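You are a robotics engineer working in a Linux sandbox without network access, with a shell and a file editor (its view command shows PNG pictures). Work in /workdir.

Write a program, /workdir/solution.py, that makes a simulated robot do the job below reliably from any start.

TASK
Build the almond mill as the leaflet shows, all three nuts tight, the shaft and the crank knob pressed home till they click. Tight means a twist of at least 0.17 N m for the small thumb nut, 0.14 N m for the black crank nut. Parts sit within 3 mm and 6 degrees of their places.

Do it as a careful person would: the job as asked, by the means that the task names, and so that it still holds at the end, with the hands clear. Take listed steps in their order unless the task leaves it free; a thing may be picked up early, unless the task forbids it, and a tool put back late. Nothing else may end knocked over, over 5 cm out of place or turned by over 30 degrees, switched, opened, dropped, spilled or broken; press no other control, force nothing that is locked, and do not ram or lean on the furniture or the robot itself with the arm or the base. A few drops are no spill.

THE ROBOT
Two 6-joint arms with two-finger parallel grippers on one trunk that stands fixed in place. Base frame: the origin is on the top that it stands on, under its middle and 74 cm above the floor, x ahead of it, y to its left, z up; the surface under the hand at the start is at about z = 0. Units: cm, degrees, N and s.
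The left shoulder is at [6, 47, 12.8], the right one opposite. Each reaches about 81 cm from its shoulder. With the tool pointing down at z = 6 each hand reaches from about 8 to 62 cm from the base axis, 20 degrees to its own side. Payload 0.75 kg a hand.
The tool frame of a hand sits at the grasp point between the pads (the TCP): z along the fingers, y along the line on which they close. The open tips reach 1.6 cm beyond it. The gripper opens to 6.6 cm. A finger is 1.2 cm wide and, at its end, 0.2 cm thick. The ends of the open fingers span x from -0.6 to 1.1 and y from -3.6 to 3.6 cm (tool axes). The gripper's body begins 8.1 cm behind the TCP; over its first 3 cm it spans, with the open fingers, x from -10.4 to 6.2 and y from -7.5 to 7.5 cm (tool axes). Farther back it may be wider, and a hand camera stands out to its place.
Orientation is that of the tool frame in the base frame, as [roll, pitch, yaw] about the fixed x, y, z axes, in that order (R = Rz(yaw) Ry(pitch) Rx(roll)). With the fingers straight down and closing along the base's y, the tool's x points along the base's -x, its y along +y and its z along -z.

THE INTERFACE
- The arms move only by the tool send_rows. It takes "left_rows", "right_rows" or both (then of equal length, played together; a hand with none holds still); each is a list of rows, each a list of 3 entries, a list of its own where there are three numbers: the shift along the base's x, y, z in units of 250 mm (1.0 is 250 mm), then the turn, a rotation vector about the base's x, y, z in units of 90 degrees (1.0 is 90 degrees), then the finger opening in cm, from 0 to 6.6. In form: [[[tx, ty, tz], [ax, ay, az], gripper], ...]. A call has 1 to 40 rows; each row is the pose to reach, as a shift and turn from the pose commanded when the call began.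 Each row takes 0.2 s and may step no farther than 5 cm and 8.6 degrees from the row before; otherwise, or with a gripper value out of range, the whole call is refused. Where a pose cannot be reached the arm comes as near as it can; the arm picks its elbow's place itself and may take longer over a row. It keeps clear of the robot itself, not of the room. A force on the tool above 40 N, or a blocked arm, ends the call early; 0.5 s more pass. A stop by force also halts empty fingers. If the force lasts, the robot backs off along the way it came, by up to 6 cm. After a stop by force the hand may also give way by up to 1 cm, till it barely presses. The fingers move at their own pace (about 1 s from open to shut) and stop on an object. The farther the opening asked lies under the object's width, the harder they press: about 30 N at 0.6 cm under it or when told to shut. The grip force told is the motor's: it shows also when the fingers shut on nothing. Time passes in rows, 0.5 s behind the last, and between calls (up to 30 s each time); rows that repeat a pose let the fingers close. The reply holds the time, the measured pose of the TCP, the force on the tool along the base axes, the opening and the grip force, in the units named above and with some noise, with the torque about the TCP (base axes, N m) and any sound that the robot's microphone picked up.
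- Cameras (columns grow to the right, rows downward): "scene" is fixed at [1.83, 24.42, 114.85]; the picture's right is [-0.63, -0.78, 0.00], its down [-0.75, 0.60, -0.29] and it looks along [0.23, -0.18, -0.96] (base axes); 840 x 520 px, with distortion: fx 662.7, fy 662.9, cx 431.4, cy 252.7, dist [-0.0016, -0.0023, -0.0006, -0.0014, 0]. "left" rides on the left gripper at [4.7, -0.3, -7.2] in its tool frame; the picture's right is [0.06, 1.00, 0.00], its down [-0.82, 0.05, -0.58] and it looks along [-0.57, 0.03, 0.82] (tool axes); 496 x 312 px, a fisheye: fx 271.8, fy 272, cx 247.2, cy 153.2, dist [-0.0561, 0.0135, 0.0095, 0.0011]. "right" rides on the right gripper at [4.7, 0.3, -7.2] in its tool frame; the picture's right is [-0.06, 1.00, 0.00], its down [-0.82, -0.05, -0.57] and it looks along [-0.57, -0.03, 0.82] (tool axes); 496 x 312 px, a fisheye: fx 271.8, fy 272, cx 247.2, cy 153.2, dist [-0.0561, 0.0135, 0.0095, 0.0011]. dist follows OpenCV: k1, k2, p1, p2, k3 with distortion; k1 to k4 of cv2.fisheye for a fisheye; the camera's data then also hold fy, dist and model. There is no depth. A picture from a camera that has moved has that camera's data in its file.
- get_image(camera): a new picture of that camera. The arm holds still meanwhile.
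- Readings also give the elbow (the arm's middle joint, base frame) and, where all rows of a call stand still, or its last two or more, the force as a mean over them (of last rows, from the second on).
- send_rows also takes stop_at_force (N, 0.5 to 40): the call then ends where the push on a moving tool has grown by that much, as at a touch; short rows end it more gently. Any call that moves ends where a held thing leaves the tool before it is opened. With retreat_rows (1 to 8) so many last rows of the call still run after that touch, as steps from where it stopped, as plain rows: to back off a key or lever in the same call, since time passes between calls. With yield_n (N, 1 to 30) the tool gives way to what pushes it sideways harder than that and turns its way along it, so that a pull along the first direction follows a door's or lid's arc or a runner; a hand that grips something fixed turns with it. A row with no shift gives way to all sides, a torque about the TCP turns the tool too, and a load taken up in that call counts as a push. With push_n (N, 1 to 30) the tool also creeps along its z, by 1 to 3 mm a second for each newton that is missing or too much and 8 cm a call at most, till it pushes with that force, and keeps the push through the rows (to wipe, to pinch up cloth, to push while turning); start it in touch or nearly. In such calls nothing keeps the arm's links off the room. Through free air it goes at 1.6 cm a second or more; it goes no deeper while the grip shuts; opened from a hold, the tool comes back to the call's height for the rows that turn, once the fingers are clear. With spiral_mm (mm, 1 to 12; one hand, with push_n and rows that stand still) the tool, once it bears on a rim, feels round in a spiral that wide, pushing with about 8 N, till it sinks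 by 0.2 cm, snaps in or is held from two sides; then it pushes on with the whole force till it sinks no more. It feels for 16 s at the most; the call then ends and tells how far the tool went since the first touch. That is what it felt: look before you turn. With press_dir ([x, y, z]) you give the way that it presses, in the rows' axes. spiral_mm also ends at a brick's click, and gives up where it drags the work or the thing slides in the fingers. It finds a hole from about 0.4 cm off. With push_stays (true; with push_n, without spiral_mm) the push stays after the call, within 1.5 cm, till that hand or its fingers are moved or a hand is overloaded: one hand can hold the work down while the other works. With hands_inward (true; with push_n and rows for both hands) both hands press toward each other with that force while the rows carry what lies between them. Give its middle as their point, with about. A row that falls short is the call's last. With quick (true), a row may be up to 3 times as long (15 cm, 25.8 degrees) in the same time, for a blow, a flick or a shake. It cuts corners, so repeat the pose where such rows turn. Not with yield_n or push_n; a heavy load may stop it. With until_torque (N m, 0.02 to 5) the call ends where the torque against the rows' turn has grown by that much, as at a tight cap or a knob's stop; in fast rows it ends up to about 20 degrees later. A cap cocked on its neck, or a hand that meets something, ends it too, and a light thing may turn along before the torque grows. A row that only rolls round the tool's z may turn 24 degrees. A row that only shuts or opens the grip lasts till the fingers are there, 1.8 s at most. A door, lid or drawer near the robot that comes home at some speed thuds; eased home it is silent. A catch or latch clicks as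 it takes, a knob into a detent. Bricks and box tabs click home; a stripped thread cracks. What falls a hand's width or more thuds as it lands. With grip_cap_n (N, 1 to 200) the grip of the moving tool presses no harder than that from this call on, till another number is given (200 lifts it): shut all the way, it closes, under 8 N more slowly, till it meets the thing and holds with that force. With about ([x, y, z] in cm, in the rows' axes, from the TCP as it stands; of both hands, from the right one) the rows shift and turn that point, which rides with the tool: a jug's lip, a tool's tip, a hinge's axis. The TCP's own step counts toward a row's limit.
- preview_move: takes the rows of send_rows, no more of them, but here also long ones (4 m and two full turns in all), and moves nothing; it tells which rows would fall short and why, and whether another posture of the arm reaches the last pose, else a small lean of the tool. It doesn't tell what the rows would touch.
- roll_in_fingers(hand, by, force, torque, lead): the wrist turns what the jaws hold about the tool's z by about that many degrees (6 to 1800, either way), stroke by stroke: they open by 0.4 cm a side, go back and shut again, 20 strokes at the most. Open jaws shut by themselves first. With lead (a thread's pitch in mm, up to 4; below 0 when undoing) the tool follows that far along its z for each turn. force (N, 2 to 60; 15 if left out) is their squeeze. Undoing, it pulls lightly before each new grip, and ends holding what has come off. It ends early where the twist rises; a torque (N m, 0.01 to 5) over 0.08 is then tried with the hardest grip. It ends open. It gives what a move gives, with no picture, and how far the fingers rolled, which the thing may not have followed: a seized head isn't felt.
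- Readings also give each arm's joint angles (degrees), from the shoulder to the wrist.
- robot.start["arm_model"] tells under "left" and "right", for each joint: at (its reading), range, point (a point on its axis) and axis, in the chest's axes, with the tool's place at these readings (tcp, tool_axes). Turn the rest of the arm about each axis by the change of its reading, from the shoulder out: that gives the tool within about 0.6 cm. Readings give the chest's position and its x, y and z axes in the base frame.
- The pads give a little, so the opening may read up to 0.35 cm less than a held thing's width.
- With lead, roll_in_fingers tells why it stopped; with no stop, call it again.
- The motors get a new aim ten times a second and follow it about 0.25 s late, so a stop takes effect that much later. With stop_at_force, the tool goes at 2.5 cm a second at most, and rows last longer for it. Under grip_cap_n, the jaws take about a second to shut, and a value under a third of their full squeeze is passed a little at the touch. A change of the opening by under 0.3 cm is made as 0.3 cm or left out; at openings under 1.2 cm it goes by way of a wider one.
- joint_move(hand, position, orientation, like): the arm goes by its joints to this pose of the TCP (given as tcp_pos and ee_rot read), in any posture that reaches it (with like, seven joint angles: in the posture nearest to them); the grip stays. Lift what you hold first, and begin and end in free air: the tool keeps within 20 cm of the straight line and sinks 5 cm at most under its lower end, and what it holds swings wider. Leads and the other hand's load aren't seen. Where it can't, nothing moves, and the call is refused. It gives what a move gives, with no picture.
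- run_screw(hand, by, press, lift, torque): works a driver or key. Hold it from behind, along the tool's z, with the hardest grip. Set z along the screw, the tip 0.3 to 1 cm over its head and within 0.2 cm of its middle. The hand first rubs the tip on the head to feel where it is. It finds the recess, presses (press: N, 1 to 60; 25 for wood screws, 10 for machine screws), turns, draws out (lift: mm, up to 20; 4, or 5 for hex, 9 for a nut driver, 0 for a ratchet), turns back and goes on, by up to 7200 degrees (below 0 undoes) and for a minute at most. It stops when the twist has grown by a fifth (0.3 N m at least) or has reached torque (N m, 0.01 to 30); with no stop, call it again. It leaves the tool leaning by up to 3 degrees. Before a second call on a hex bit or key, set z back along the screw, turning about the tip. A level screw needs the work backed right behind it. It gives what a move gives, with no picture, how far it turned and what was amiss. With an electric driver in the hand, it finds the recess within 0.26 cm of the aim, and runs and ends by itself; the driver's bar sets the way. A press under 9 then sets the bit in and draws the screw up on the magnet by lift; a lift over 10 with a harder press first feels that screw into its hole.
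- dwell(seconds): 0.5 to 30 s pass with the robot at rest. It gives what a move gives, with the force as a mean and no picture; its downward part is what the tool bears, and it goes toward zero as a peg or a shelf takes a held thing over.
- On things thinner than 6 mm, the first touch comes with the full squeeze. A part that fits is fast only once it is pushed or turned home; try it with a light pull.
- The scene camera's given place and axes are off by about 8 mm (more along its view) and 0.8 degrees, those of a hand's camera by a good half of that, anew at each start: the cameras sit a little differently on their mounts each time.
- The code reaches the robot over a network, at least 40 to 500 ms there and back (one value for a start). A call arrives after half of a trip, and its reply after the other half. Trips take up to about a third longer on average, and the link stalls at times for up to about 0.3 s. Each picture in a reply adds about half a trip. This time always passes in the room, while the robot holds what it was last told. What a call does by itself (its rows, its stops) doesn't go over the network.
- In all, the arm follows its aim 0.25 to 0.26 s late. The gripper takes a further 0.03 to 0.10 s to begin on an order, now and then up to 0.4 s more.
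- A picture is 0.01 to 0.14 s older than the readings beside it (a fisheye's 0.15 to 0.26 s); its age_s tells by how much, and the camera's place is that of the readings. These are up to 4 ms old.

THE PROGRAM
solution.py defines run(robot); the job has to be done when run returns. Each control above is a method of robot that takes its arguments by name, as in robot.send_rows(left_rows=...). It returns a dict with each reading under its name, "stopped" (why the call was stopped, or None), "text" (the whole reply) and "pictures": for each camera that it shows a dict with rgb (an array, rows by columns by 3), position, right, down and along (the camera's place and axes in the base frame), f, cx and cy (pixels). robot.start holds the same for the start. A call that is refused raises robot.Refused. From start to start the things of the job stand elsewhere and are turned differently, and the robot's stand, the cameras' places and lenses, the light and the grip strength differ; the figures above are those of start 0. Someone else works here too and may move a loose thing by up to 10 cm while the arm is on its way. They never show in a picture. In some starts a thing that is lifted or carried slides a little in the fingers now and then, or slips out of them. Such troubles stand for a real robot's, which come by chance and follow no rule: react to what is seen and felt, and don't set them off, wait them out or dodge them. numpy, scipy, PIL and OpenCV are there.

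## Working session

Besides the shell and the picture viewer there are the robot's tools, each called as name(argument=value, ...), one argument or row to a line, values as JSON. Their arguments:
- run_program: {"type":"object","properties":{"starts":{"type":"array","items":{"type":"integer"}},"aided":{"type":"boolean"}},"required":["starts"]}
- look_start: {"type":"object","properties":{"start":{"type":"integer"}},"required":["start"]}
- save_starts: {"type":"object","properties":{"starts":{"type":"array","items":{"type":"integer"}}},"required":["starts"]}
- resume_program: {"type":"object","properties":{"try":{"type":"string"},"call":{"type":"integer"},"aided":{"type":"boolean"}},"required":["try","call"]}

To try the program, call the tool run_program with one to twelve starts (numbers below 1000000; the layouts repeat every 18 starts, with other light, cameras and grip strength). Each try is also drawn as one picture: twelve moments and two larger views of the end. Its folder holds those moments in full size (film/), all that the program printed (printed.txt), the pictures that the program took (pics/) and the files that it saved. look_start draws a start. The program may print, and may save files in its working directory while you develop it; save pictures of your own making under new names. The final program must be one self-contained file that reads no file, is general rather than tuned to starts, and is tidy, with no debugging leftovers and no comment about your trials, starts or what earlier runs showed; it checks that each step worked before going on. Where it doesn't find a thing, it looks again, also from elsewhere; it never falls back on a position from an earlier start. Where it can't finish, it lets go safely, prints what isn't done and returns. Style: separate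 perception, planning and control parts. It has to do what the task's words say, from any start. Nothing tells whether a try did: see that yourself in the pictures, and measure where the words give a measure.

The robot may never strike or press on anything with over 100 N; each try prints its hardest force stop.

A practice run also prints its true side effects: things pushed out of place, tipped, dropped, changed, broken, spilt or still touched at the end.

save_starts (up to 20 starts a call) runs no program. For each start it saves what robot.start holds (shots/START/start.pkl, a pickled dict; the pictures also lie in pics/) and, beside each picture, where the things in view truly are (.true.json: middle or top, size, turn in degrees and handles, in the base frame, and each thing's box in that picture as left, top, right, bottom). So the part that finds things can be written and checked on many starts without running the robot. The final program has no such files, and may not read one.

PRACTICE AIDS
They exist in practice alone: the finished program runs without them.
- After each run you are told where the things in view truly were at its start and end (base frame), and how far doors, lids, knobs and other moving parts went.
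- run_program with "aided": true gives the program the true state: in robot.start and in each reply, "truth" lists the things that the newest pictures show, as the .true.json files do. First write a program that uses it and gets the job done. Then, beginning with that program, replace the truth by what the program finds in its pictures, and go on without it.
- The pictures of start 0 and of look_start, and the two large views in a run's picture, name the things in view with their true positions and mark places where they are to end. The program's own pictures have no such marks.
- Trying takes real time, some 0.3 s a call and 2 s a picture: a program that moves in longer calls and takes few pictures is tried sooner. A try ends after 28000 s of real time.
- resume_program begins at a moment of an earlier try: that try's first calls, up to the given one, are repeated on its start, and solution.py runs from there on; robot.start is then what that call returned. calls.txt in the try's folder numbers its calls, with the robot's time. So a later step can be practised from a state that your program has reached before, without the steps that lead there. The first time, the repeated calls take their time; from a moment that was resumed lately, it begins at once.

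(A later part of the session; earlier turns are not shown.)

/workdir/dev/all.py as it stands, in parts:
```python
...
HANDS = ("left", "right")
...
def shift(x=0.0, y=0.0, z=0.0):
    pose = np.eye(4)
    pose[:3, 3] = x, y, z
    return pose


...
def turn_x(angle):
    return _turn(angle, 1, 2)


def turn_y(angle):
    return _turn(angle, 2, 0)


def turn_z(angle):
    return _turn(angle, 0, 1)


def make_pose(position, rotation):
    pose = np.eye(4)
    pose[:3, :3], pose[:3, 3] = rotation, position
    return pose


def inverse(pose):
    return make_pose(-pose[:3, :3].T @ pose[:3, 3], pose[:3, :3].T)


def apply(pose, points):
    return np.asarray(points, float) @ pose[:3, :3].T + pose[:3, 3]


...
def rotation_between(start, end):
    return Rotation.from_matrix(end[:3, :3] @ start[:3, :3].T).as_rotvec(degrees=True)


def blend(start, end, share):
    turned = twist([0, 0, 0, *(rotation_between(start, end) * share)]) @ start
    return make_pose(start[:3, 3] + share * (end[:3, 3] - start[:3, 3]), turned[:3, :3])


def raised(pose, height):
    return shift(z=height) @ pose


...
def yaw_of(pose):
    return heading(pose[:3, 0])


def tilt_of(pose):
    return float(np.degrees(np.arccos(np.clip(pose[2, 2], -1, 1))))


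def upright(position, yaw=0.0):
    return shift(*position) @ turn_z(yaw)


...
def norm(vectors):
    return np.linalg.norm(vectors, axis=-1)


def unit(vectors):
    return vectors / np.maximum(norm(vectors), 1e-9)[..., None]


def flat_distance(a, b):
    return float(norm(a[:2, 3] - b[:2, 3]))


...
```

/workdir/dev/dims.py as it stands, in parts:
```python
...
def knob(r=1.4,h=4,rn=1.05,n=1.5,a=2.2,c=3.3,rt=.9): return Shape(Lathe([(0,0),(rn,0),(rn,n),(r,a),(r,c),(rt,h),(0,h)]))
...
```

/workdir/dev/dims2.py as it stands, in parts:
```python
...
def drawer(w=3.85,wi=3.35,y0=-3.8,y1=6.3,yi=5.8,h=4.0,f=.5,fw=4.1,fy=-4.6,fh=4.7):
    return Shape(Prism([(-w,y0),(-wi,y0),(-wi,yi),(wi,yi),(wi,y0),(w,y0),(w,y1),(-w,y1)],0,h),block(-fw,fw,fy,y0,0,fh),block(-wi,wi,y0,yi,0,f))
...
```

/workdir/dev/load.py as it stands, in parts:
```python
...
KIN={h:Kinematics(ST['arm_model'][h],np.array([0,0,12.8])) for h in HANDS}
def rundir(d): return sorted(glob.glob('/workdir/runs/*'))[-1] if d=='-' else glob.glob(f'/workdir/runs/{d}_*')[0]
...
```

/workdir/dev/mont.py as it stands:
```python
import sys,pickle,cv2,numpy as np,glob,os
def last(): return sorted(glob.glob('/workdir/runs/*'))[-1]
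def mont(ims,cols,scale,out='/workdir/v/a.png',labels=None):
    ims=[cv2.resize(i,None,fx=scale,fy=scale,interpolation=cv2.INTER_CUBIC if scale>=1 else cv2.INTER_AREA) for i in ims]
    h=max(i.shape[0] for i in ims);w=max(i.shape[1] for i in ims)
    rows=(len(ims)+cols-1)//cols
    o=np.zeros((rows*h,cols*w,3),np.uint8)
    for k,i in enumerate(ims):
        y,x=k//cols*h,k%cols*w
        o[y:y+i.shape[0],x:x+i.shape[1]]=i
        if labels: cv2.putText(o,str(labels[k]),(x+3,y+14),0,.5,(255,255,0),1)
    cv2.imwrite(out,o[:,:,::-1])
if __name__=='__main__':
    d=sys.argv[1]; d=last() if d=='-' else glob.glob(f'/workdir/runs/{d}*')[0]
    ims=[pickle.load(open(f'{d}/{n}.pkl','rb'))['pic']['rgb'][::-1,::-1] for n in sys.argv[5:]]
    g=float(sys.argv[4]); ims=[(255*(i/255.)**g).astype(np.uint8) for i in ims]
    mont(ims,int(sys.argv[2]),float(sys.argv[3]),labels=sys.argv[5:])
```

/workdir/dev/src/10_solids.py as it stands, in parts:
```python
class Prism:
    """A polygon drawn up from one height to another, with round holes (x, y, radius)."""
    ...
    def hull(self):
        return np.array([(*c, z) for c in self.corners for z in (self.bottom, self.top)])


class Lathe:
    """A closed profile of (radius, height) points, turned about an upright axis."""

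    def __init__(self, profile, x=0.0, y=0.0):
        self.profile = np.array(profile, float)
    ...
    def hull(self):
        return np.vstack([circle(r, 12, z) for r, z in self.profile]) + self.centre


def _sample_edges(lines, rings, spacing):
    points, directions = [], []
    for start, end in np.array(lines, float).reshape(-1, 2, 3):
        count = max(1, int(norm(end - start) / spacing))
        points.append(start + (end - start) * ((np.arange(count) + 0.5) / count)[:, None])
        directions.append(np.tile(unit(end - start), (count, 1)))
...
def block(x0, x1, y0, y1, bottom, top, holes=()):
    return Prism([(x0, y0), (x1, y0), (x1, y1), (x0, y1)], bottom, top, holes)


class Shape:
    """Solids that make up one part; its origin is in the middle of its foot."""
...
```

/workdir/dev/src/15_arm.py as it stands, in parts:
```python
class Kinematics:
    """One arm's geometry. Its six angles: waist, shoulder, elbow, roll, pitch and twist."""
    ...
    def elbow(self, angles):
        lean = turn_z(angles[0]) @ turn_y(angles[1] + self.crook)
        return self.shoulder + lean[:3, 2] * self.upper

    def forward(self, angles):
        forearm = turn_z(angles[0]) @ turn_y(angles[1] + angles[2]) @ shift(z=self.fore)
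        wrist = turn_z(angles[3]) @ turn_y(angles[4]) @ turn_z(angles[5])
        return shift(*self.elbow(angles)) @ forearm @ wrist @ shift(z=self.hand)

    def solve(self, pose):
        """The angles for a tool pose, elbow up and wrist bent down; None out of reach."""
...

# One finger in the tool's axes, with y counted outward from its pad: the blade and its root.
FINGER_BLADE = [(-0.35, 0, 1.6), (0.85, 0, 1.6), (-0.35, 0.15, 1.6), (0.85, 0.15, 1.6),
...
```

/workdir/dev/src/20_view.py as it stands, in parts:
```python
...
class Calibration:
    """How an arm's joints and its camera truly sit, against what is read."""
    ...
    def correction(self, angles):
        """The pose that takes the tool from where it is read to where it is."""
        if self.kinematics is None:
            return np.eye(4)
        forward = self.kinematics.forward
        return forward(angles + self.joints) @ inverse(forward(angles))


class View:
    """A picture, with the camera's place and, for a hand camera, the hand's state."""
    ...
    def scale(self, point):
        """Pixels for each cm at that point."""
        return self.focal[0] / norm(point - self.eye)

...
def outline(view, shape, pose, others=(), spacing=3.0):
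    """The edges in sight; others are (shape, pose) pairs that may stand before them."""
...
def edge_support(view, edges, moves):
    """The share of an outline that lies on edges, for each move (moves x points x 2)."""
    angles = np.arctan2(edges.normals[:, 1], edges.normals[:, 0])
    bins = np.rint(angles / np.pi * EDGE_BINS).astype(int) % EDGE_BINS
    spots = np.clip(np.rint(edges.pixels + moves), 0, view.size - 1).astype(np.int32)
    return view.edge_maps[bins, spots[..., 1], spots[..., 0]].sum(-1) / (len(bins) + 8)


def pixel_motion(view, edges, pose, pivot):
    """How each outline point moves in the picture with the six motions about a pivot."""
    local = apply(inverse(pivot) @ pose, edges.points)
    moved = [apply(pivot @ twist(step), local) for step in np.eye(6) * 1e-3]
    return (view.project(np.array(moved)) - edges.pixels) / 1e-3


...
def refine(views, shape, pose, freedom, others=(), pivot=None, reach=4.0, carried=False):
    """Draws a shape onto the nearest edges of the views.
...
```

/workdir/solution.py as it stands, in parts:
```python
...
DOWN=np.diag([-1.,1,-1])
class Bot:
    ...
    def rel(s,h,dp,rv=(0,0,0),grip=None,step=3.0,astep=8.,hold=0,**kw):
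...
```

```bash
cd /workdir/dev
cd src; python3 - <<'E'
s=open('15_arm.py').read()
s=s[:s.index('# One finger')]+'''# One finger in the tool's axes, with y counted outward from its pad: its blade, its root,
# and the three edges that its own camera sees against the background.
FINGER_BLADE = [(-0.2, 0, 1.6), (0.92, 0, 1.6), (-0.2, 0.17, 1.6), (0.92, 0.17, 1.6),
                (-2.25, 0.6, -4.2), (-2.25, 2.6, -4.2), (2.3, 0.65, -4.2), (2.1, 2.6, -4.2),
                (1.75, 2.05, -2.5)]
FINGER_ROOT = [(x, y, z) for y in (0.65, 2.62)
               for x, z in ((2.2, -3.9), (2.7, -4.45), (2.8, -5.2), (2.3, -7.0), (-2.1, -7.0),
                            (-2.5, -5.0), (-2.25, -4.0))]
FINGER_EDGES = [((1.71, 2.01, -2.5), (0.89, 0.17, 1.6)), ((0.89, 0.01, 1.6), (-0.06, 0, 1.6)),
                ((-0.06, 0, 1.6), (-2.21, 0.6, -4.2))]
FINGER_HULLS = [ConvexHull(points).equations for points in (FINGER_BLADE, FINGER_ROOT)]
PAD = np.array([0.3, 0.0, 1.0])
WIDEST = 6.6

# The hand behind the fingers as boxes (x, y and z ranges): rail, motor, and the two cameras.
HAND_BOXES = [((-2.6, 2.3), (-7.5, 7.5), (-11.3, -8.1)), ((-3.4, 2.0), (-2.2, 2.2), (-21, -12)),
              ((2.8, 6.2), (-1.2, 1.2), (-9.0, -6.9)), ((-10.6, -3.4), (-2.3, 2.3), (-13, -9.6))]


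def _grid(box, step):
    axes = [np.linspace(low, high, int(np.ceil((high - low) / step)) + 1) for low, high in box]
    return np.array(list(itertools.product(*axes)))


HAND_POINTS = np.vstack([_grid(box, 1.8) for box in HAND_BOXES])
FINGER_POINTS = np.vstack([np.linspace(FINGER_BLADE[tip], FINGER_BLADE[root], 6)
                           for tip, root in ((0, 4), (1, 6), (2, 5), (3, 7))] + [FINGER_ROOT])


def both_fingers(points, opening):
    """Points of one finger as those of both, in the tool's axes."""
    points = np.array(points, float) + (0, opening / 2, 0)
    return np.concatenate([points, points * (1, -1, 1)])


'''
open('15_arm.py','w').write(s)
s=open('10_solids.py').read()
s=s.replace('''        return np.array([(*c, z) for c in self.corners for z in (self.bottom, self.top)])
''','''        return np.array([(*c, z) for c in self.corners for z in (self.bottom, self.top)])

    def excess(self, points):
        """How far the points lie outside the bounding box, along each of its axes."""
        hull = self.hull()
        return np.maximum(hull.min(0) - points, points - hull.max(0))
''')
s=s.replace('''for r, z in self.profile]) + self.centre
''','''for r, z in self.profile]) + self.centre

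    def excess(self, points):
        """How far the points lie outside the bounding cylinder, across and along it."""
        (radius, top), bottom = self.profile.max(0), self.profile[:, 1].min()
        return np.c_[norm(points[:, :2] - self.centre[:2]) - radius,
                     np.maximum(bottom - points[:, 2], points[:, 2] - top)]
''')
s=s.rstrip()+'''

    def clearance(self, points):
        """Each point's distance from the shape's rough bounds; below zero inside them."""
        excesses = (solid.excess(points) for solid in self.solids)
        return np.min([norm(np.maximum(e, 0)) + np.minimum(e.max(1), 0) for e in excesses], 0)


'''
open('10_solids.py','w').write(s)
E
cat > 17_parts.py <<'E'
@dataclass(frozen=True)
class Grip:
    """A way to hold a part: where the pads meet it, and how the tool stands there."""

    point: tuple
    width: float
    yaw: float = 0.0
    lean: float = 0.0
    spare: float = 1.6

    @property
    def opening(self):
        return min(WIDEST, self.width + self.spare)

    def tool(self, tilt):
        """The tool's pose in the part's axes, tilted about the line on which it closes."""
        sink = 0.6 * np.cos(np.radians(tilt)) + 0.55 * abs(np.sin(np.radians(tilt))) - 0.6
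        return (shift(*self.point) @ turn_z(self.yaw) @ turn_x(self.lean) @ shift(z=sink)
                @ turn_y(-tilt) @ DOWN @ shift(*-PAD))


@dataclass(frozen=True)
class Kind:
    """A kind of thing. period: the turn after which it looks the same; 0 if it is round."""

    name: str
    shape: Shape
    period: float = 0
    grips: tuple = ()


def _base_shape():
    front = [(4.3, 4.3), (4.84, 4.3), (4.84, 4.78), (5.76, 4.78), (5.76, 4.3), (6.3, 4.3),
             (6.3, 6.3), (4.3, 6.3)]
    back = front + [(4.3, 5.76), (4.78, 5.76), (4.78, 4.84), (4.3, 4.84)]
    posts = [Prism(np.array(back if y > 0 else front) * (x, y), 1.6, 6.6)
             for x in (-1, 1) for y in (-1, 1)]
    studs = [Lathe([(0, 6.6), (0.29, 6.6), (0.29, 8.85), (0, 8.85)], a, a) for a in (-5.5, 5.5)]
    return Shape(block(-7.72, 7.72, -7.72, 7.72, 0.35, 1.6), *posts, *studs)


def _drawer_shape():
    walls = [(-4.1, -4.7), (-3.6, -4.7), (-3.6, 5.0), (3.6, 5.0), (3.6, -4.7), (4.1, -4.7),
             (4.1, 5.5), (-4.1, 5.5)]
    return Shape(Prism(walls, 0, 4.0), block(-4.1, 4.1, -5.5, -4.7, 0, 4.7),
                 block(-3.6, 3.6, -4.7, 5.0, 0, 0.5))


def _flanged(bore, neck, neck_height, radius, height):
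    return Shape(Lathe([(bore, 0), (neck, 0), (neck, neck_height), (radius, neck_height),
                        (radius, height), (bore, height)]))


def _tube(bore, radius, bottom, top):
    return Lathe([(bore, bottom), (radius, bottom), (radius, top), (bore, top)])


def _both_ways(point, width, yaw=0.0, lean=0.0, spare=1.6):
    return Grip(point, width, yaw, lean, spare), Grip(point, width, yaw + 180, -lean, spare)


BASE = Kind("mill base", _base_shape(), 360)
PANEL = Kind("side panel", Shape(block(-4.7, 4.7, -0.4, 0.4, 0, 5.0)), 180,
             _both_ways((0, 0, 3.8), 0.8, spare=1.3))
DRAWER = Kind("meal drawer", _drawer_shape(), 360,
              _both_ways((3.85, -0.6, 2.6), 0.5, 90, spare=1.1)
              + _both_ways((-3.85, -0.6, 2.6), 0.5, 90, spare=1.1))
DECK = Kind("green deck plate",
            Shape(block(-6.7, 6.7, -6.7, 6.7, 0, 1.0,
                        [(5.5, 5.5, 0.33), (-5.5, -5.5, 0.33), (0, 0, 1.85)]),
                  _tube(2.36, 2.89, 1.0, 2.2), _tube(0.42, 0.86, 1.0, 1.6)), 180,
            tuple(Grip((0, 0, 1.8), 5.8, yaw) for yaw in range(0, 180, 15)))
THUMB_NUT = Kind("small thumb nut", _flanged(0.3, 0.6, 0.58, 1.23, 1.5),
                 grips=(Grip((0, 0, 1.15), 2.5),))
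SHAFT = Kind("shaft", Shape(Lathe([(0, 0), (0.39, 0), (0.39, 11.3), (0.28, 11.5), (0, 11.5)])),
             grips=(Grip((0, 0, 9.5), 0.8, spare=2.0),))
CONE = Kind("cone burr",
            Shape(Lathe([(0.44, 0), (1.4, 0), (0.9, 1.2), (0.9, 2.1), (0.44, 2.1)])),
            grips=(Grip((0, 0, 1.9), 1.8),))
RING = Kind("ring burr", Shape(_tube(1.73, 2.28, 0, 2.2)), grips=(Grip((0, 0, 1.95), 4.6),))
WORM = Kind("feed worm",
            Shape(Lathe([(0.44, 0.05), (1.0, 0.05), (1.0, 2.0), (0.85, 2.2), (0.44, 2.2)])),
            grips=(Grip((0, 0, 1.4), 2.0),))
HOPPER = Kind("copper hopper",
              Shape(Lathe([(2.37, 0), (2.68, 0), (2.68, 1.37), (4.6, 4.22), (4.6, 4.8),
                           (4.23, 4.8), (4.23, 4.28), (2.37, 1.41)])),
              grips=_both_ways((0, 4.42, 4.7), 0.37))
BRIDGE = Kind("black bridge",
              Shape(block(-5.27, 5.27, -1.2, 1.2, 0.58, 1.3, [(0, 0, 0.75)]),
                    block(-5.27, -4.78, -1.2, 1.2, 0, 0.58), block(4.78, 5.27, -1.2, 1.2, 0, 0.58)),
              180, (Grip((0, 0, 1.05), 2.4),))
BUSH = Kind("brass bush", _flanged(0.42, 0.68, 0.8, 1.18, 1.5), grips=(Grip((0, 0, 1.5), 2.4),))
CRANK = Kind("mill crank",
             Shape(_tube(0.43, 1.14, 0, 1.17), block(0.9, 7.75, -0.7, 0.7, 0, 0.68),
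                   Lathe([(0, 0.68), (0.34, 0.68), (0.34, 2.25), (0, 2.25)], 6.95)),
             360, _both_ways((2.3, 0, 0.75), 1.4))
SPACER = Kind("copper spacer", Shape(_tube(0.47, 1.08, 0, 0.8)), grips=(Grip((0, 0, 0.75), 2.2),))
CRANK_NUT = Kind("black crank nut", _flanged(0.4, 0.78, 0.58, 1.38, 1.45),
                 grips=(Grip((0, 0, 1.15), 2.8),))
KNOB = Kind("crank knob",
            Shape(Lathe([(0, 0), (1.07, 0), (1.07, 1.6), (1.38, 2.07), (1.38, 3.08), (0.9, 3.6),
                         (0, 3.6)])),
            grips=(Grip((0, 0, 2.55), 2.8),))
RACK = Kind("panel rack",
            Shape(*(block(-3.5, 3.5, a, b, 0, 1.4)
                    for a, b in ((-5.6, -4.53), (-3.47, -0.53), (0.53, 3.47), (4.53, 5.6)))), 180)
HOLDER = Kind("shaft holder", Shape(_tube(0.48, 1.89, 0, 2.6)))
PEG = Kind("peg rest", Shape(Lathe([(0, 0), (1.6, 0), (1.6, 0.4), (0.33, 0.4), (0.33, 1.15),
                                    (0, 1.15)])))


@dataclass(eq=False)
class Thing:
    """A thing on the table, where it was last seen."""

    kind: Kind
    pose: np.ndarray
    fitted: bool = False

    @property
    def body(self):
        return self.kind.shape, self.pose


E
cat >> 20_view.py <<'E'
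def search(views, shape, poses, offsets, others=(), carried=False, keep=1):
    """The best few of the poses, each shifted by its best offset, with their support."""
    found = []
    for pose in poses:
        support, weight = np.zeros(len(offsets)), 1e-9
        for view in views:
            frame = view.tool if carried else np.eye(4)
            edges = outline(view, shape, frame @ pose, others, spacing=4.0)
            if len(edges.points):
                pivot = frame @ shift(*pose[:3, 3])
                moves = np.tensordot(offsets, pixel_motion(view, edges, frame @ pose, pivot)[:3], 1)
                support += edge_support(view, edges, moves) * len(edges.points)
                weight += len(edges.points)
        for _ in range(keep):
            best = support.argmax()
            found.append((support[best] / weight, shift(*offsets[best]) @ pose))
            support[norm(offsets - offsets[best]) < 0.25] = 0
    return sorted(found, key=lambda entry: -entry[0])[:keep]


def offsets_within(step, x=0.0, y=0.0, z=0.0):
    axes = [np.arange(-round(reach / step), round(reach / step) + 1) * step for reach in (x, y, z)]
    return np.array(np.meshgrid(*axes)).reshape(3, -1).T


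def locate(views, shape, pose, within, turn=0.0, others=(), lift=0.03, lean=0.05):
    """Finds a standing shape within some cm and some degrees of a pose."""
    step = 1.5 / max(view.scale(pose[:3, 3]) for view in views)
    count = int(np.ceil(np.radians(turn) * shape.radius / step / 2.5))
    poses = [pose @ turn_z(yaw) for yaw in np.linspace(-turn, turn, 2 * count + 1)]
    found = search(views, shape, poses, offsets_within(step, within, within), others, keep=2)
    freedom = (1, 1, lift, lean, lean, 5 if turn else 0)
    fits = [refine(views, shape, guess, freedom, others) for _, guess in found]
    return max(fits, key=lambda fit: fit.support)


E
cat > 30_plan.py <<'E'
# ======================================================================================
# PLANNING
# ======================================================================================

FARTHEST = 0.985
MAST_RADIUS = 5.5


@dataclass
class Choice:
    """A grip with its tilt, the tool's pose for it, and how much speaks against it."""

    cost: float
    hand: str
    grip: Grip
    tilt: float
    tool: np.ndarray


class Planner:
    """Chooses grips, places and ways that the arms reach and that touch nothing."""

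    def __init__(self, kinematics, things):
        self.kinematics, self.things = kinematics, things
        self.clutter = lambda points: np.zeros(len(points))

    def posture_cost(self, hand, tool):
        arm = self.kinematics[hand]
        angles = arm.solve(tool)
        if angles is None:
            return np.inf
        room = np.minimum(angles - arm.limits[:, 0], arm.limits[:, 1] - angles)
        stretch = norm(tool[:3, 3] - tool[:3, 2] * arm.hand - arm.shoulder) / (arm.upper + arm.fore)
        if room.min() < 5 or stretch > FARTHEST or angles[4] < 15 or abs(angles[3]) > 100:
            return np.inf
        elbow_out = abs(arm.elbow(angles)[1]) - abs(arm.shoulder[1])
        return (max(0, stretch - 0.95) * 30 + max(0, 35 - angles[4]) / 20
                + max(0, 20 - room.min()) / 15 + abs(angles[5]) / 400 + abs(angles[3]) / 200
                + max(0, elbow_out - 8) ** 2 / 4)

    def contact_cost(self, points, margin, ignored=()):
        """Grows as the points come nearer than the margin to a thing or to the mast."""
        gaps = [norm(points[:, :2]).min() - MAST_RADIUS]
        for thing in self.things:
            shape, pose = thing.body
            near = norm(points[:, :2] - pose[:2, 3]) < shape.radius + margin + 1
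            if near.any() and thing not in ignored:
                gaps.append(shape.clearance(apply(inverse(pose), points[near])).min())
        return float(np.sum(np.maximum(0, 1 - np.array(gaps) / margin) ** 2))

    def tool_cost(self, hand, tool, opening, rise, ignored=()):
        """What speaks against a tool pose and against the way straight up from it."""
        cost = max(self.posture_cost(hand, tool), self.posture_cost(hand, raised(tool, rise)))
        if not np.isfinite(cost):
            return cost
        body, fingers = apply(tool, HAND_POINTS), apply(tool, both_fingers(FINGER_POINTS, opening))
        return (cost + 6 * self.contact_cost(body, 1.5) + 6 * max(0, 1.5 - body[:, 2].min()) ** 2
                + 3 * self.contact_cost(fingers, 0.8, ignored)
                + 6 * self.clutter(np.vstack([body, fingers])).max())

    def best_turn(self, hand, kind, pose, held, opening, rise, ignored=(), liking=None):
        """The best tool pose, with its cost, among the turns that leave a part looking alike."""
        options = []
        for yaw in np.arange(0, 360, kind.period or 15):
            tool = pose @ turn_z(yaw) @ held
            cost = self.tool_cost(hand, tool, opening, rise, ignored)
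            options.append((cost + (liking(tool) if liking else 0), tool))
        return min(options, key=lambda option: option[0])

    def transfer(self, hand, thing, goal, rise, tilts, pick_rise=4.0):
        """The best grip with which one hand takes a thing from its place to a goal."""
        best = Choice(np.inf, hand, None, 0, None)
        for tilt, grip in itertools.product(tilts, thing.kind.grips):
            cost = abs(tilt) / 20
            if cost < best.cost:
                held = grip.tool(tilt)
                taking, tool = self.best_turn(hand, thing.kind, thing.pose, held, grip.opening,
                                              pick_rise, [thing])
                cost += taking
            if cost < best.cost:
                cost += self.best_turn(hand, thing.kind, goal, held, grip.width + 0.8, rise,
                                       [thing])[0]
            if cost < best.cost:
                best = Choice(cost, hand, grip, tilt, tool)
        return best

    def within_reach(self, hand, tool):
        """The pose, drawn level toward the shoulder as far as the arm's length demands."""
        arm = self.kinematics[hand]
        wrist = tool[:3, 3] - tool[:3, 2] * arm.hand - arm.shoulder
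        allowed = np.sqrt(max((FARTHEST * (arm.upper + arm.fore)) ** 2 - wrist[2] ** 2, 1))
        return shift(*unit(wrist[:2]) * min(0, allowed - norm(wrist[:2]))) @ tool

    def route(self, hand, start, end, opening, load=None, ignored=()):
        """Poses that lead up, across and down; load: points carried, in the tool's axes."""
        arm = self.kinematics[hand]
        points = np.vstack([HAND_POINTS[::3], both_fingers(FINGER_POINTS[::2], opening)]
                           + ([] if load is None else [load]))
        options = []
        lowest = min(start[2, 3], end[2, 3])
        for level in np.arange(lowest, max(lowest + 4, 36), 2.5):
            ends = [[self.within_reach(hand, raised(pose, rise))
                     for rise in np.linspace(0, max(0, level - pose[2, 3]), 6)]
                    for pose in (start, end)]
            first, last = (arm.solve(column[-1]) for column in ends)
            count = int(np.abs((last - first) * (1, 1, 1, 0.5, 0.5, 0.3)).max() / 2.5) + 3
            across = [arm.forward(angles) for angles in np.linspace(first, last, count)]
            swept = np.vstack([apply(pose, points) for pose in across])
            cost = (self.contact_cost(swept, 3.0, ignored) + self.clutter(swept).max()
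                    + max(0, 3 - swept[:, 2].min()))
            options.append((cost + 0.004 * level, ends[0] + across + ends[1][::-1]))
            if cost < 0.01:
                break
        return min(options, key=lambda option: option[0])[1]


E
cat > 40_control.py <<'E'
# ======================================================================================
# CONTROL
# ======================================================================================

# Half the angle through which each joint's aim moves before its friction gives way.
JOINT_PLAY = np.array([0.25, 0.5, 0.33, 0.1, 0.1, 0.1])


class Setback(Exception):
    """A step that did not work out."""


class Link:
    """The robot, with its newest readings."""

    def __init__(self, robot):
        self.robot, self.readings = robot, dict(robot.start)
        self.replies = []

    def call(self, control, **arguments):
        try:
            reply = getattr(self.robot, control)(**arguments)
        except self.robot.Refused as refusal:
            raise Setback(f"the robot refused {control}: {refusal}") from refusal
        self.readings.update(reply)
        self.replies.append(reply["text"])
        return reply


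class Arm:
    """Moves one hand to true poses, allowing for its calibration and its friction."""

    def __init__(self, link, hand):
        self.link, self.hand = link, hand
        start = link.readings
        self.kinematics = Kinematics(start["arm_model"][hand], np.array(start["chest position"]))
        self.calibration = Calibration(self.kinematics)
        self.ordered_opening = WIDEST
        self.slack = np.zeros(6)

    def _reading(self, name):
        return np.array(self.link.readings[f"{self.hand}_{name}"], float)

    @property
    def angles(self):
        return self.kinematics.angles(self._reading("joint angles"))

    @property
    def opening(self):
        return float(self._reading("gripper_width"))

    @property
    def force(self):
        return self._reading("wrist_force")

    @property
    def read_tool(self):
        return make_pose(self._reading("tcp_pos"), self.kinematics.forward(self.angles)[:3, :3])

    @property
    def tool(self):
        return self.calibration.correction(self.angles) @ self.read_tool

    def look(self):
        picture = self.link.call("get_image", camera=self.hand)["pictures"][self.hand]
        return View(picture, self.calibration, self.angles, self.read_tool, self.opening)

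    def send(self, poses, **options):
        """Plays poses as rows, each as a step from where the tool is; tells why it stopped."""
        origin = before = self.tool
        stopped = None
        for first in range(0, len(poses), 40):
            rows = [[((pose[:3, 3] - origin[:3, 3]) / 25).tolist(),
                     (rotation_between(origin, pose) / 90).tolist(), float(self.ordered_opening)]
                    for pose in poses[first:first + 40]]
            stopped = self.link.call("send_rows", **{f"{self.hand}_rows": rows}, **options)["stopped"]
            origin = poses[first:first + 40][-1]
            if stopped:
                break
        self._track_slack(before, poses, stopped)
        return stopped

    def _track_slack(self, before, poses, stopped):
        """Notes at which end of its play each joint now lies."""
        aims = [self.kinematics.solve(pose) for pose in (before, *poses, self.tool)]
        if stopped or any(angles is None for angles in aims):
            self.slack[:] = 0
            return
        for step in np.diff(aims[:-1], axis=0):
            self.slack = np.clip(self.slack + step / JOINT_PLAY, -1, 1)

    def follow(self, way, pace=4.0, swing=8.0, rest=0, **options):
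        """Moves along poses by at most pace cm and swing degrees a row, easing in and out."""
        way = [self.tool, *way]
        rows = [max(norm(b[:3, 3] - a[:3, 3]) / pace, norm(rotation_between(a, b)) / swing, 1e-6)
                for a, b in zip(way, way[1:])]
        marks = np.r_[0, np.cumsum(rows)]
        steps = np.ones(int(np.ceil(marks[-1])))
        if marks[-1] * pace > 3:
            steps = np.r_[0.4, steps, 0.5, 0.2]
        spots = np.interp(np.cumsum(steps) / steps.sum() * marks[-1], marks, np.arange(len(way)))
        legs = np.minimum(spots.astype(int), len(way) - 2)
        poses = [blend(way[leg], way[leg + 1], spot - leg) for leg, spot in zip(legs, spots)]
        return self.send(poses + poses[-1:] * rest, **options)

    def _past_friction(self, target):
        """The pose to aim for so that joints that turn back still arrive at the target."""
        now, then = self.kinematics.solve(self.tool), self.kinematics.solve(target)
        if now is None or then is None:
            return target
        urge = np.clip(np.abs(then - now) / 0.12, 0, 1)
        return self.kinematics.forward(
            then + urge * (np.sign(then - now) - self.slack) * JOINT_PLAY)

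    def move(self, target, pace=1.5, rest=1, **options):
        return self.follow([self._past_friction(target)], pace, rest=rest, **options)

    def settle(self, target, across=0.07, along=0.1, tries=5):
        """Corrects until the tool lies that near the target, across and along the vertical."""
        for _ in range(tries):
            tool = self.tool
            level = norm(rotation_between(tool, target)) < 0.8
            if level and flat_distance(tool, target) < across and abs(
                    tool[2, 3] - target[2, 3]) < along:
                return True
            if self.move(make_pose(target[:3, 3], (tool if level else target)[:3, :3])):
                break
        return False

    def descend(self, target, across=0.07, along=0.1):
        """Comes down on a pose in ever shorter steps, correcting with each."""
        for height in (2.2, 1.0, 0.4):
            if self.tool[2, 3] > target[2, 3] + height + 0.25:
                if self.move(raised(target, height)):
                    return False
        return self.settle(target, across, along)

    def set_opening(self, opening, **options):
        self.ordered_opening = float(np.clip(opening, 0, WIDEST))
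        self.send([self.tool] * 2, **options)


E
cd ..; cat > harness.py <<'E'

# ---- development harness ----
import pickle as _pk, time as _time, os as _os
np.set_printoptions(precision=2,suppress=True,linewidth=170)
_LOG=open('log.txt','w'); _N=[0]; TRUTH=[]
def log(*a): print('[%d]'%_N[0],*a,file=_LOG,flush=True)
_call=Link.call
def _c(self,control,**k):
    r=_call(self,control,**k); _N[0]+=1
    if r.get('truth'): TRUTH[:]=r['truth']
    if control!='get_image':
        h=k.get('hand') or ('left' if 'left_rows' in k else 'right')
        extra=[l for l in r['text'].split('\n') if not l.startswith(('left_','right_','chest','time_s','left joints','right joints'))]
        log('   .',control[:4],h[0],len(k.get(h+'_rows',())),{a:b for a,b in k.items() if 'rows' not in a and a!='hand'} or '','t',r['time_s'],r[h+'_tcp_pos'],'F',r[h+'_wrist_force'],'Tz',r[h+'_ft_torque'][2],'w',r[h+'_gripper_width'],r[h+'_grip_force'],*extra)
    return r
Link.call=_c
_vi=View.__init__
def _v(self,picture,calibration,*a):
    _vi(self,picture,calibration,*a); self.n=_N[0]
    _pk.dump((picture,calibration.joints,calibration.mount,calibration.kinematics and calibration.kinematics.sign,a,list(TRUTH)),open('v%d.pkl'%_N[0],'wb'))
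View.__init__=_v
def truth(kind,near=None):
    c=[t for t in TRUTH if t['name']==kind.name]
    if not c: return None
    t=min(c,key=lambda t:norm(np.array(t['centre'])-near[:3,3]) if near is not None else 0)
    return t['centre'],t['yaw'],t['tilt']
def show(kind,pose): return '%s yaw %.1f tilt %.1f'%(apply(pose,(0,-.8,2.35) if kind is DRAWER else kind.shape.middle),yaw_of(pose),tilt_of(pose))
E
cat >> load.py <<'E'
def view(run,n):
    pic,j,m,sg,a,tr=pickle.load(open(f'{rundir(run)}/v{n}.pkl','rb'))
    h=None if sg is None else 'left' if sg<0 else 'right'
    v=View(pic,Calibration(KIN.get(h),j,m),*a);v.truth=tr;v.hand=h;v.n=n;return v
def views(run): return [view(run,n) for n in sorted(int(os.path.basename(f)[1:-4]) for f in glob.glob(rundir(run)+'/v*.pkl'))]
E
cat > x0.py <<'E'
def setup(robot):
    global link,arms,things,plan,T
    link=Link(robot);arms={h:Arm(link,h) for h in HANDS}
    for h,(j,m) in _pk.load(open('/workdir/dev/cal0.pkl','rb')).items(): arms[h].calibration.joints=j;arms[h].calibration.mount=m
    T=dict(base=(BASE,35.1,9.8,0,-81),drawer=(DRAWER,14.6,10.35,0,-176),deck=(DECK,44.5,48.55,0,-111.3),nut=(THUMB_NUT,22.7,31.75,0,0),nut2=(THUMB_NUT,12.6,36.4,0,0),bnut=(CRANK_NUT,33.35,24.1,0,0),bush=(BUSH,49.26,7.4,0,0),knob=(KNOB,31.2,39.44,0,0),
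      cone=(CONE,43,-15.2,0,0),ring=(RING,15.9,-8.8,0,0),spacer=(SPACER,18.7,-27.5,0,0),worm=(WORM,24.9,-25.8,0,0),peg=(PEG,29.2,-10.5,0,0),hopper=(HOPPER,53.96,-20.16,0,0),bridge=(BRIDGE,39.65,-25.6,0,146),crank=(CRANK,17.2,-1.4,0,178.9),
      p0=(PANEL,40.55,26.6,.4,-90),p1=(PANEL,44.55,26.6,.4,-90),p2=(PANEL,48.55,26.6,.4,-90),rack=(RACK,44.55,26.6,0,-90),holder=(HOLDER,47.6,-3.35,0,0),shaft=(SHAFT,47.6,-3.35,.4,0))
    T={k:Thing(v[0],upright(v[1:4],v[4])) for k,v in T.items()};things=list(T.values())
    plan=Planner({h:a.kinematics for h,a in arms.items()},things)
def others(t): return [o.body for o in things if o is not t and flat_distance(o.pose,t.pose)<15]
def travel(arm,end,held=None,thing=None):
    load=None if held is None else apply(held,thing.kind.shape.hull)
    arm.follow(plan.route(arm.hand,arm.tool,end,max(arm.opening,arm.ordered_opening),load,[thing] if held is not None else ()),pace=4.5 if held is None else 3)
def pick(arm,t,ch,lift=4):
    k=t.kind;rel=inverse(t.pose)@ch.tool
    arm.ordered_opening=6.6;travel(arm,plan.within_reach(arm.hand,raised(ch.tool,5)))
    arm.send([arm.tool])
    v=arm.look();f=locate([v],k.shape,t.pose,1.0,4 if k.period else 0,others(t));t.pose=f.pose
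    log('seen',k.name,show(k,f.pose),'sup %.2f'%f.support,'truth',truth(k,f.pose))
    tool=t.pose@rel;arm.ordered_opening=ch.grip.opening
    if arm.opening-ch.grip.opening>2: arm.send([arm.tool])
    ok=arm.descend(tool,.1,.08);log('at grasp',ok,arm.tool[:3,3]-tool[:3,3],rotation_between(tool,arm.tool))
    arm.set_opening(0);held=inverse(arm.tool)@t.pose;log('closed',arm.opening,'nominal',ch.grip.width,arm.tool[:3,3]-tool[:3,3])
    held=shift(y=-apply(held@rel@inverse(ch.grip.tool(ch.tilt)),ch.grip.point)[1])@held
    arm.move(raised(arm.tool,lift),pace=1)
    return inhand(arm,t,held)
def inhand(arm,t,held,v=None):
    k=t.kind;v=v or arm.look();pivot=inverse(held)@shift(*PAD)
    f=refine([v],k.shape,held,(.2,.1,.1,3,4,3),pivot=pivot,reach=8,carried=True)
    d=inverse(shift(*PAD))@f.pose@inverse(held)@shift(*PAD)
    log('held',k.name,'d',d[:3,3],rotation_between(np.eye(4),d),'sup %.2f'%f.support,f.count,show(k,v.tool@f.pose),'truth',truth(k,v.tool@f.pose))
    _pk.dump((k.name,v.tool@held,v.tool@f.pose),open('h%d.pkl'%v.n,'wb'))
    return f.pose
E
cat > x1.py <<'E'
def run(robot):
    setup(robot)
    travel(arms['right'],shift(22,-35,25)@DOWN)
    for h,names in (('left',('nut','knob','p0','drawer','deck','crank')),('right',('ring','worm','spacer','cone','bridge','hopper','shaft'))):
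        arm=arms[h]
        for n in names:
            t=T[n];ch=plan.transfer(h,t,t.pose,4,(0,15,30));log('=====',n,ch.cost,ch.tilt)
            held=pick(arm,t,ch,lift=1.0 if n=='p0' else 4)
            if n=='shaft':
                arms['left'].look();break
            arm.descend(t.pose@inverse(held),.15,.15);arm.set_opening(ch.grip.opening);arm.move(raised(arm.tool,5))
        if h=='left': travel(arm,shift(43,8,13)@turn_z(-65)@turn_y(-40)@DOWN)
E
cat > mk.sh <<'E'
#!/bin/bash
cd /workdir/dev; cat src/*.py "$@" > ../solution.py; python3 -m py_compile ../solution.py; rm -rf ../__pycache__; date
E
chmod +x mk.sh; ./mk.sh harness.py x0.py x1.py
```

```text
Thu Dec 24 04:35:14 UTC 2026
```

run_program(
  starts=[0],
  aided=true,
)

```text
start 0: the program ran to its end; ended at 332 s after 228 calls; force stops 0; side effects: mill shaft is still touched; picture: runs/007_start0/film.png
truly, at the start (base frame, cm): mill base middle [35.1, 9.7, 4.5], turned -81.0 degrees; side panel middle [40.6, 26.5, 2.9], turned -90.0 degrees; side panel middle [44.6, 26.5, 2.9], turned -90.0 degrees; side panel middle [48.6, 26.5, 2.9], turned -90.0 degrees; meal drawer middle [14.6, 11.1, 2.4], turned -176.0 degrees; green deck plate middle [44.7, 48.4, 1.1], turned -112.0 degrees; cone burr middle [42.8, -15.3, 1.1], turned -162.0 degrees; ring burr middle [15.8, -8.7, 1.1], turned -176.0 degrees; feed worm middle [24.7, -25.8, 1.1], turned -54.0 degrees; copper hopper middle [53.8, -20.3, 2.4], turned 97.0 degrees; black bridge middle [39.4, -25.7, 0.7], turned 146.0 degrees; brass bush middle [49.2, 7.3, 0.8], turned 128.0 degrees; mill crank middle [13.9, -1.2, 1.1], turned 178.0 degrees; copper spacer middle [18.5, -27.5, 0.4], turned 46.0 degrees; small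 thumb nut middle [12.6, 36.4, 0.8], turned -168.0 degrees; small thumb nut middle [22.8, 31.7, 0.8], turned -32.0 degrees
truly, at the end (base frame, cm): mill base middle [35.1, 9.7, 4.5], turned -81.0 degrees; side panel middle [40.7, 26.3, 2.9], turned -90.0 degrees; side panel middle [44.6, 26.5, 2.9], turned -90.0 degrees; side panel middle [48.6, 26.5, 2.9], turned -90.0 degrees; meal drawer middle [14.6, 11.1, 2.4], turned -176.0 degrees; green deck plate middle [44.6, 48.4, 1.1], turned -111.0 degrees; cone burr middle [42.8, -15.2, 1.1], turned -159.0 degrees; ring burr middle [15.8, -8.8, 1.1], turned -178.0 degrees; feed worm middle [24.5, -25.9, 1.1], turned -57.0 degrees; copper hopper middle [53.9, -20.3, 2.4], turned 95.0 degrees; black bridge middle [39.4, -25.6, 0.7], turned 146.0 degrees; brass bush middle [49.2, 7.3, 0.8], turned 128.0 degrees; mill crank middle [13.7, -1.3, 1.1], turned 179.0 degrees; copper spacer middle [21.0, -29.4, 0.4], turned 38.0 degrees; small thumb nut middle [12.6, 36.4, 0.8], turned -168.0 degrees; small thumb nut middle [22.6, 31.9, 0.8], turned -31.0 degrees
```

```bash
cd /workdir; d=$(ls -d runs/* | tail -1); grep -v '   \.' $d/log.txt | cut -c1-190; sed -n 2,18p $d/log.txt | grep '   \.' | cut -c1-160
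```

```text
[1] ===== nut 0.012730196531379866 0
[4] seen small thumb nut [22.67 31.8   0.74] yaw 0.0 tilt 0.0 sup 0.67 truth ([22.8, 31.7, 0.8], -32.0, 0)
[9] at grasp True [ 0.   -0.    0.01] [-0.05 -0.    0.01]
[10] closed 2.34 nominal 2.5 [-0.02  0.02 -0.02]
[12] held small thumb nut d [-0.15  0.06  0.2 ] [-0.73 -1.8  -0.04] sup 0.79 90 [22.73 31.86  4.5 ] yaw 0.1 tilt 1.8 truth ([22.7, 31.9, 4.7], -31.0, 0)
[18] ===== knob 0.008503566546357201 0
[21] seen crank knob [31.24 39.46  1.82] yaw 0.0 tilt 0.0 sup 0.78 truth None
[26] at grasp True [-0.08  0.05 -0.05] [ 0.08  0.14 -0.05]
[27] closed 2.64 nominal 2.8 [-0.07  0.01 -0.1 ]
[29] held crank knob d [ 0.02  0.04 -0.19] [-0.45 -0.53 -0.05] sup 0.81 175 [31.06 39.48  6.07] yaw -0.5 tilt 0.5 truth None
[39] ===== p0 0.29530318552775237 0
[42] seen side panel [40.51 26.62  2.91] yaw -90.0 tilt 0.0 sup 0.89 truth ([40.6, 26.5, 2.9], -90.0, 0)
[47] at grasp True [ 0.02  0.04 -0.  ] [0.07 0.03 0.01]
[48] closed 0.69 nominal 0.8 [ 0.02  0.07 -0.02]
[50] held side panel d [ 0.13 -0.   -0.04] [ 0.02 -1.29  1.08] sup 0.89 209 [40.47 26.94  3.57] yaw -90.9 tilt 0.9 truth ([40.6, 26.7, 3.5], -91.0, 0)
[54] ===== drawer 0.0168549087477338 0
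[57] seen meal drawer [14.58 11.11  2.37] yaw -176.0 tilt 0.0 sup 0.92 truth ([14.6, 11.1, 2.4], -176.0, 0)
[62] at grasp True [ 0.03  0.   -0.06] [ 0.17 -0.01  0.11]
[63] closed 0.42 nominal 0.5 [ 0.03  0.01 -0.08]
[65] held meal drawer d [ 0.04 -0.   -0.04] [ 0.07 -0.3   1.11] sup 0.84 510 [14.59 11.29  6.12] yaw -177.4 tilt 0.4 truth ([14.6, 11.3, 6.1], -177.0, 0)
[71] ===== deck 0.03179986473972471 0
[74] seen green deck plate [44.47 48.57  1.21] yaw -111.3 tilt 0.1 sup 0.86 truth ([44.7, 48.4, 1.1], -112.0, 0)
[80] at grasp True [ 0.03 -0.01 -0.01] [-0.    0.21 -0.08]
[81] closed 5.78 nominal 5.8 [ 0.03 -0.06 -0.01]
[83] held green deck plate d [-0.01  0.07  0.01] [-0.18 -0.84  0.14] sup 0.76 894 [44.28 48.53  4.55] yaw -111.5 tilt 0.6 truth ([44.5, 48.4, 4.4], -112.0, 1)
[89] ===== crank 0.39065435680532445 0
[92] seen mill crank [13.99 -1.26  1.11] yaw 179.0 tilt 0.0 sup 0.82 truth ([13.9, -1.2, 1.1], 178.0, 0)
[97] at grasp True [-0.03  0.   -0.04] [-0.03 -0.05 -0.07]
[98] closed 1.52 nominal 1.4 [-0.03  0.   -0.04]
[100] held mill crank d [-0.11  0.09  0.15] [ 0.53 -2.07  1.36] sup 0.77 187 [13.96 -1.02  4.19] yaw 177.7 tilt 1.6 truth ([13.8, -1.0, 4.4], 177.0, 1)
[107] ===== ring 0.00231790915150734 0
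[110] seen ring burr [15.9  -8.77  1.07] yaw -0.0 tilt 0.0 sup 0.62 truth ([15.8, -8.7, 1.1], -176.0, 0)
[114] at grasp True [ 0.04 -0.07  0.03] [-0.01  0.25 -0.06]
[115] closed 4.42 nominal 4.6 [ 0.04 -0.06 -0.1 ]
[117] held ring burr d [-0.02 -0.05  0.08] [ 1.13 -2.14  0.05] sup 0.64 343 [15.84 -9.    4.6 ] yaw -0.2 tilt 1.6 truth ([15.8, -9.0, 4.7], -177.0, 0)
[123] ===== worm 0.016175521710192865 0
[126] seen feed worm [ 24.91 -25.76   1.12] yaw -0.0 tilt 0.0 sup 0.56 truth ([24.7, -25.8, 1.1], -54.0, 0)
[131] at grasp True [0.05 0.08 0.05] [-0.27 -0.08  0.51]
[132] closed 1.98 nominal 2.0 [-0.01  0.02 -0.08]
[134] held feed worm d [-0.22 -0.12  0.17] [ 5.02 -4.39  0.16] sup 0.66 173 [ 25.   -25.85   4.87] yaw -0.0 tilt 6.5 truth ([24.6, -25.9, 5.0], -55.0, 0)
[140] ===== spacer 0.015248039277105512 0
[143] seen copper spacer [ 18.69 -27.46   0.4 ] yaw -0.0 tilt 0.0 sup 0.74 truth ([18.5, -27.5, 0.4], 46.0, 0)
[148] at grasp True [-0.04  0.03  0.04] [ 0.06  0.36 -0.25]
[149] closed 2.02 nominal 2.2 [ 0.07 -0.09 -0.07]
[151] held copper spacer d [ 0.05 -0.26 -0.04] [ 1.26  3.93 -0.19] sup 0.22 45 [ 18.97 -27.84   4.45] yaw -0.1 tilt 4.0 truth ([18.9, -28.3, 0.4], 29.0, 0)
[157] ===== cone 0.02152367915211203 0
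[160] seen cone burr [ 42.97 -15.2    1.05] yaw -0.0 tilt 0.0 sup 0.56 truth ([42.8, -15.3, 1.1], -162.0, 0)
[165] at grasp True [0.06 0.03 0.02] [ 0.21 -0.27  0.4 ]
[166] closed 1.65 nominal 1.8 [0.04 0.03 0.01]
[168] held cone burr d [ 0.05 -0.1  -0.11] [-1.34 -2.47 -0.1 ] sup 0.73 125 [ 42.91 -15.53   4.4 ] yaw 0.2 tilt 1.4 truth ([42.8, -15.6, 4.3], -160.0, 1)
[175] ===== bridge 0.3302428419659563 0
[178] seen black bridge [ 39.71 -25.59   0.65] yaw 145.9 tilt 0.0 sup 0.70 truth ([39.4, -25.7, 0.7], 146.0, 0)
[183] at grasp True [-0.01 -0.04  0.03] [-0.02  0.17  0.  ]
[184] closed 2.34 nominal 2.4 [-0.06 -0.06 -0.17]
[186] held black bridge d [-0.07  0.01 -0.03] [ 0.1  -0.67  0.47] sup 0.80 250 [ 39.52 -25.91   4.33] yaw 145.4 tilt 1.1 truth ([39.2, -25.9, 4.3], 145.0, 1)
[192] ===== hopper 0.048115177421839656 0
[195] seen copper hopper [ 54.01 -20.13   2.51] yaw -0.0 tilt 0.0 sup 0.88 truth ([53.8, -20.3, 2.4], 97.0, 0)
[203] at grasp True [ 0.02 -0.04  0.07] [-0.03 -0.25  0.01]
[204] closed 0.29 nominal 0.37 [0.01 0.09 0.13]
[206] held copper hopper d [-0.14 -0.06  0.01] [ 1.13 -1.12  2.5 ] sup 0.81 469 [ 54.35 -20.12   5.57] yaw -2.5 tilt 1.4 truth ([54.2, -20.3, 5.4], 93.0, 2)
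[212] ===== shaft 1.522299643903402 30
[215] seen shaft [47.73 -3.28  6.15] yaw 0.0 tilt 0.0 sup 0.38 truth None
[224] at grasp False [ 0.07 -0.05  0.13] [ 0.05  0.24 -0.52]
[225] closed 0.69 nominal 0.8 [0.04 0.05 0.37]
[227] held shaft d [ 0.09 -0.09 -0.1 ] [-0.75  1.12  0.29] sup 0.57 130 [47.62 -3.4   9.44] yaw 0.3 tilt 1.6 truth None
[2]    . send l 10  t 5.1 [22.83, 31.43, 7.49] F [4.2, -5.0, -0.1] Tz 0.05 w 6.59 0.1
[3]    . send l 1  t 6.0 [22.83, 31.43, 7.45] F [4.8, -3.9, 0.9] Tz 0.01 w 6.59 0.0
[5]    . send l 1  t 7.8 [22.82, 31.45, 7.45] F [3.6, -3.6, -1.3] Tz 0.08 w 4.1 0.0
[6]    . send l 7  t 9.9 [23.0, 31.51, 4.18] F [0.8, -0.9, 3.8] Tz 0.04 w 4.1 0.1
[7]    . send l 2  t 11.1 [22.98, 31.54, 3.01] F [1.6, -0.4, 2.8] Tz 0.05 w 4.1 0.0
[8]    . send l 2  t 12.2 [23.02, 31.49, 2.45] F [-0.3, -1.3, 3.3] Tz 0.03 w 4.1 0.0
[9]    . send l 2  t 13.3 [23.01, 31.53, 2.04] F [0.1, -1.4, 3.6] Tz -0.01 w 4.1 0.0
[10]    . send l 2  t 14.9 [22.99, 31.55, 2.01] F [-0.2, -1.2, 5.4] Tz -0.1 w 2.34 29.8
[11]    . send l 9  t 17.4 [22.94, 31.7, 5.96] F [0.1, -1.0, -5.9] Tz 0.02 w 2.34 29.9
[13]    . send l 3  t 19.1 [22.87, 31.59, 4.46] F [-0.5, -1.6, 2.6] Tz 0.05 w 2.34 29.9
[14]    . send l 2  t 20.2 [22.92, 31.6, 3.21] F [-0.3, -1.4, 3.3] Tz 0.08 w 2.34 30.1
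[15]    . send l 2  t 21.4 [22.95, 31.59, 2.64] F [0.9, -1.1, 2.6] Tz -0.08 w 2.34 30.1
```

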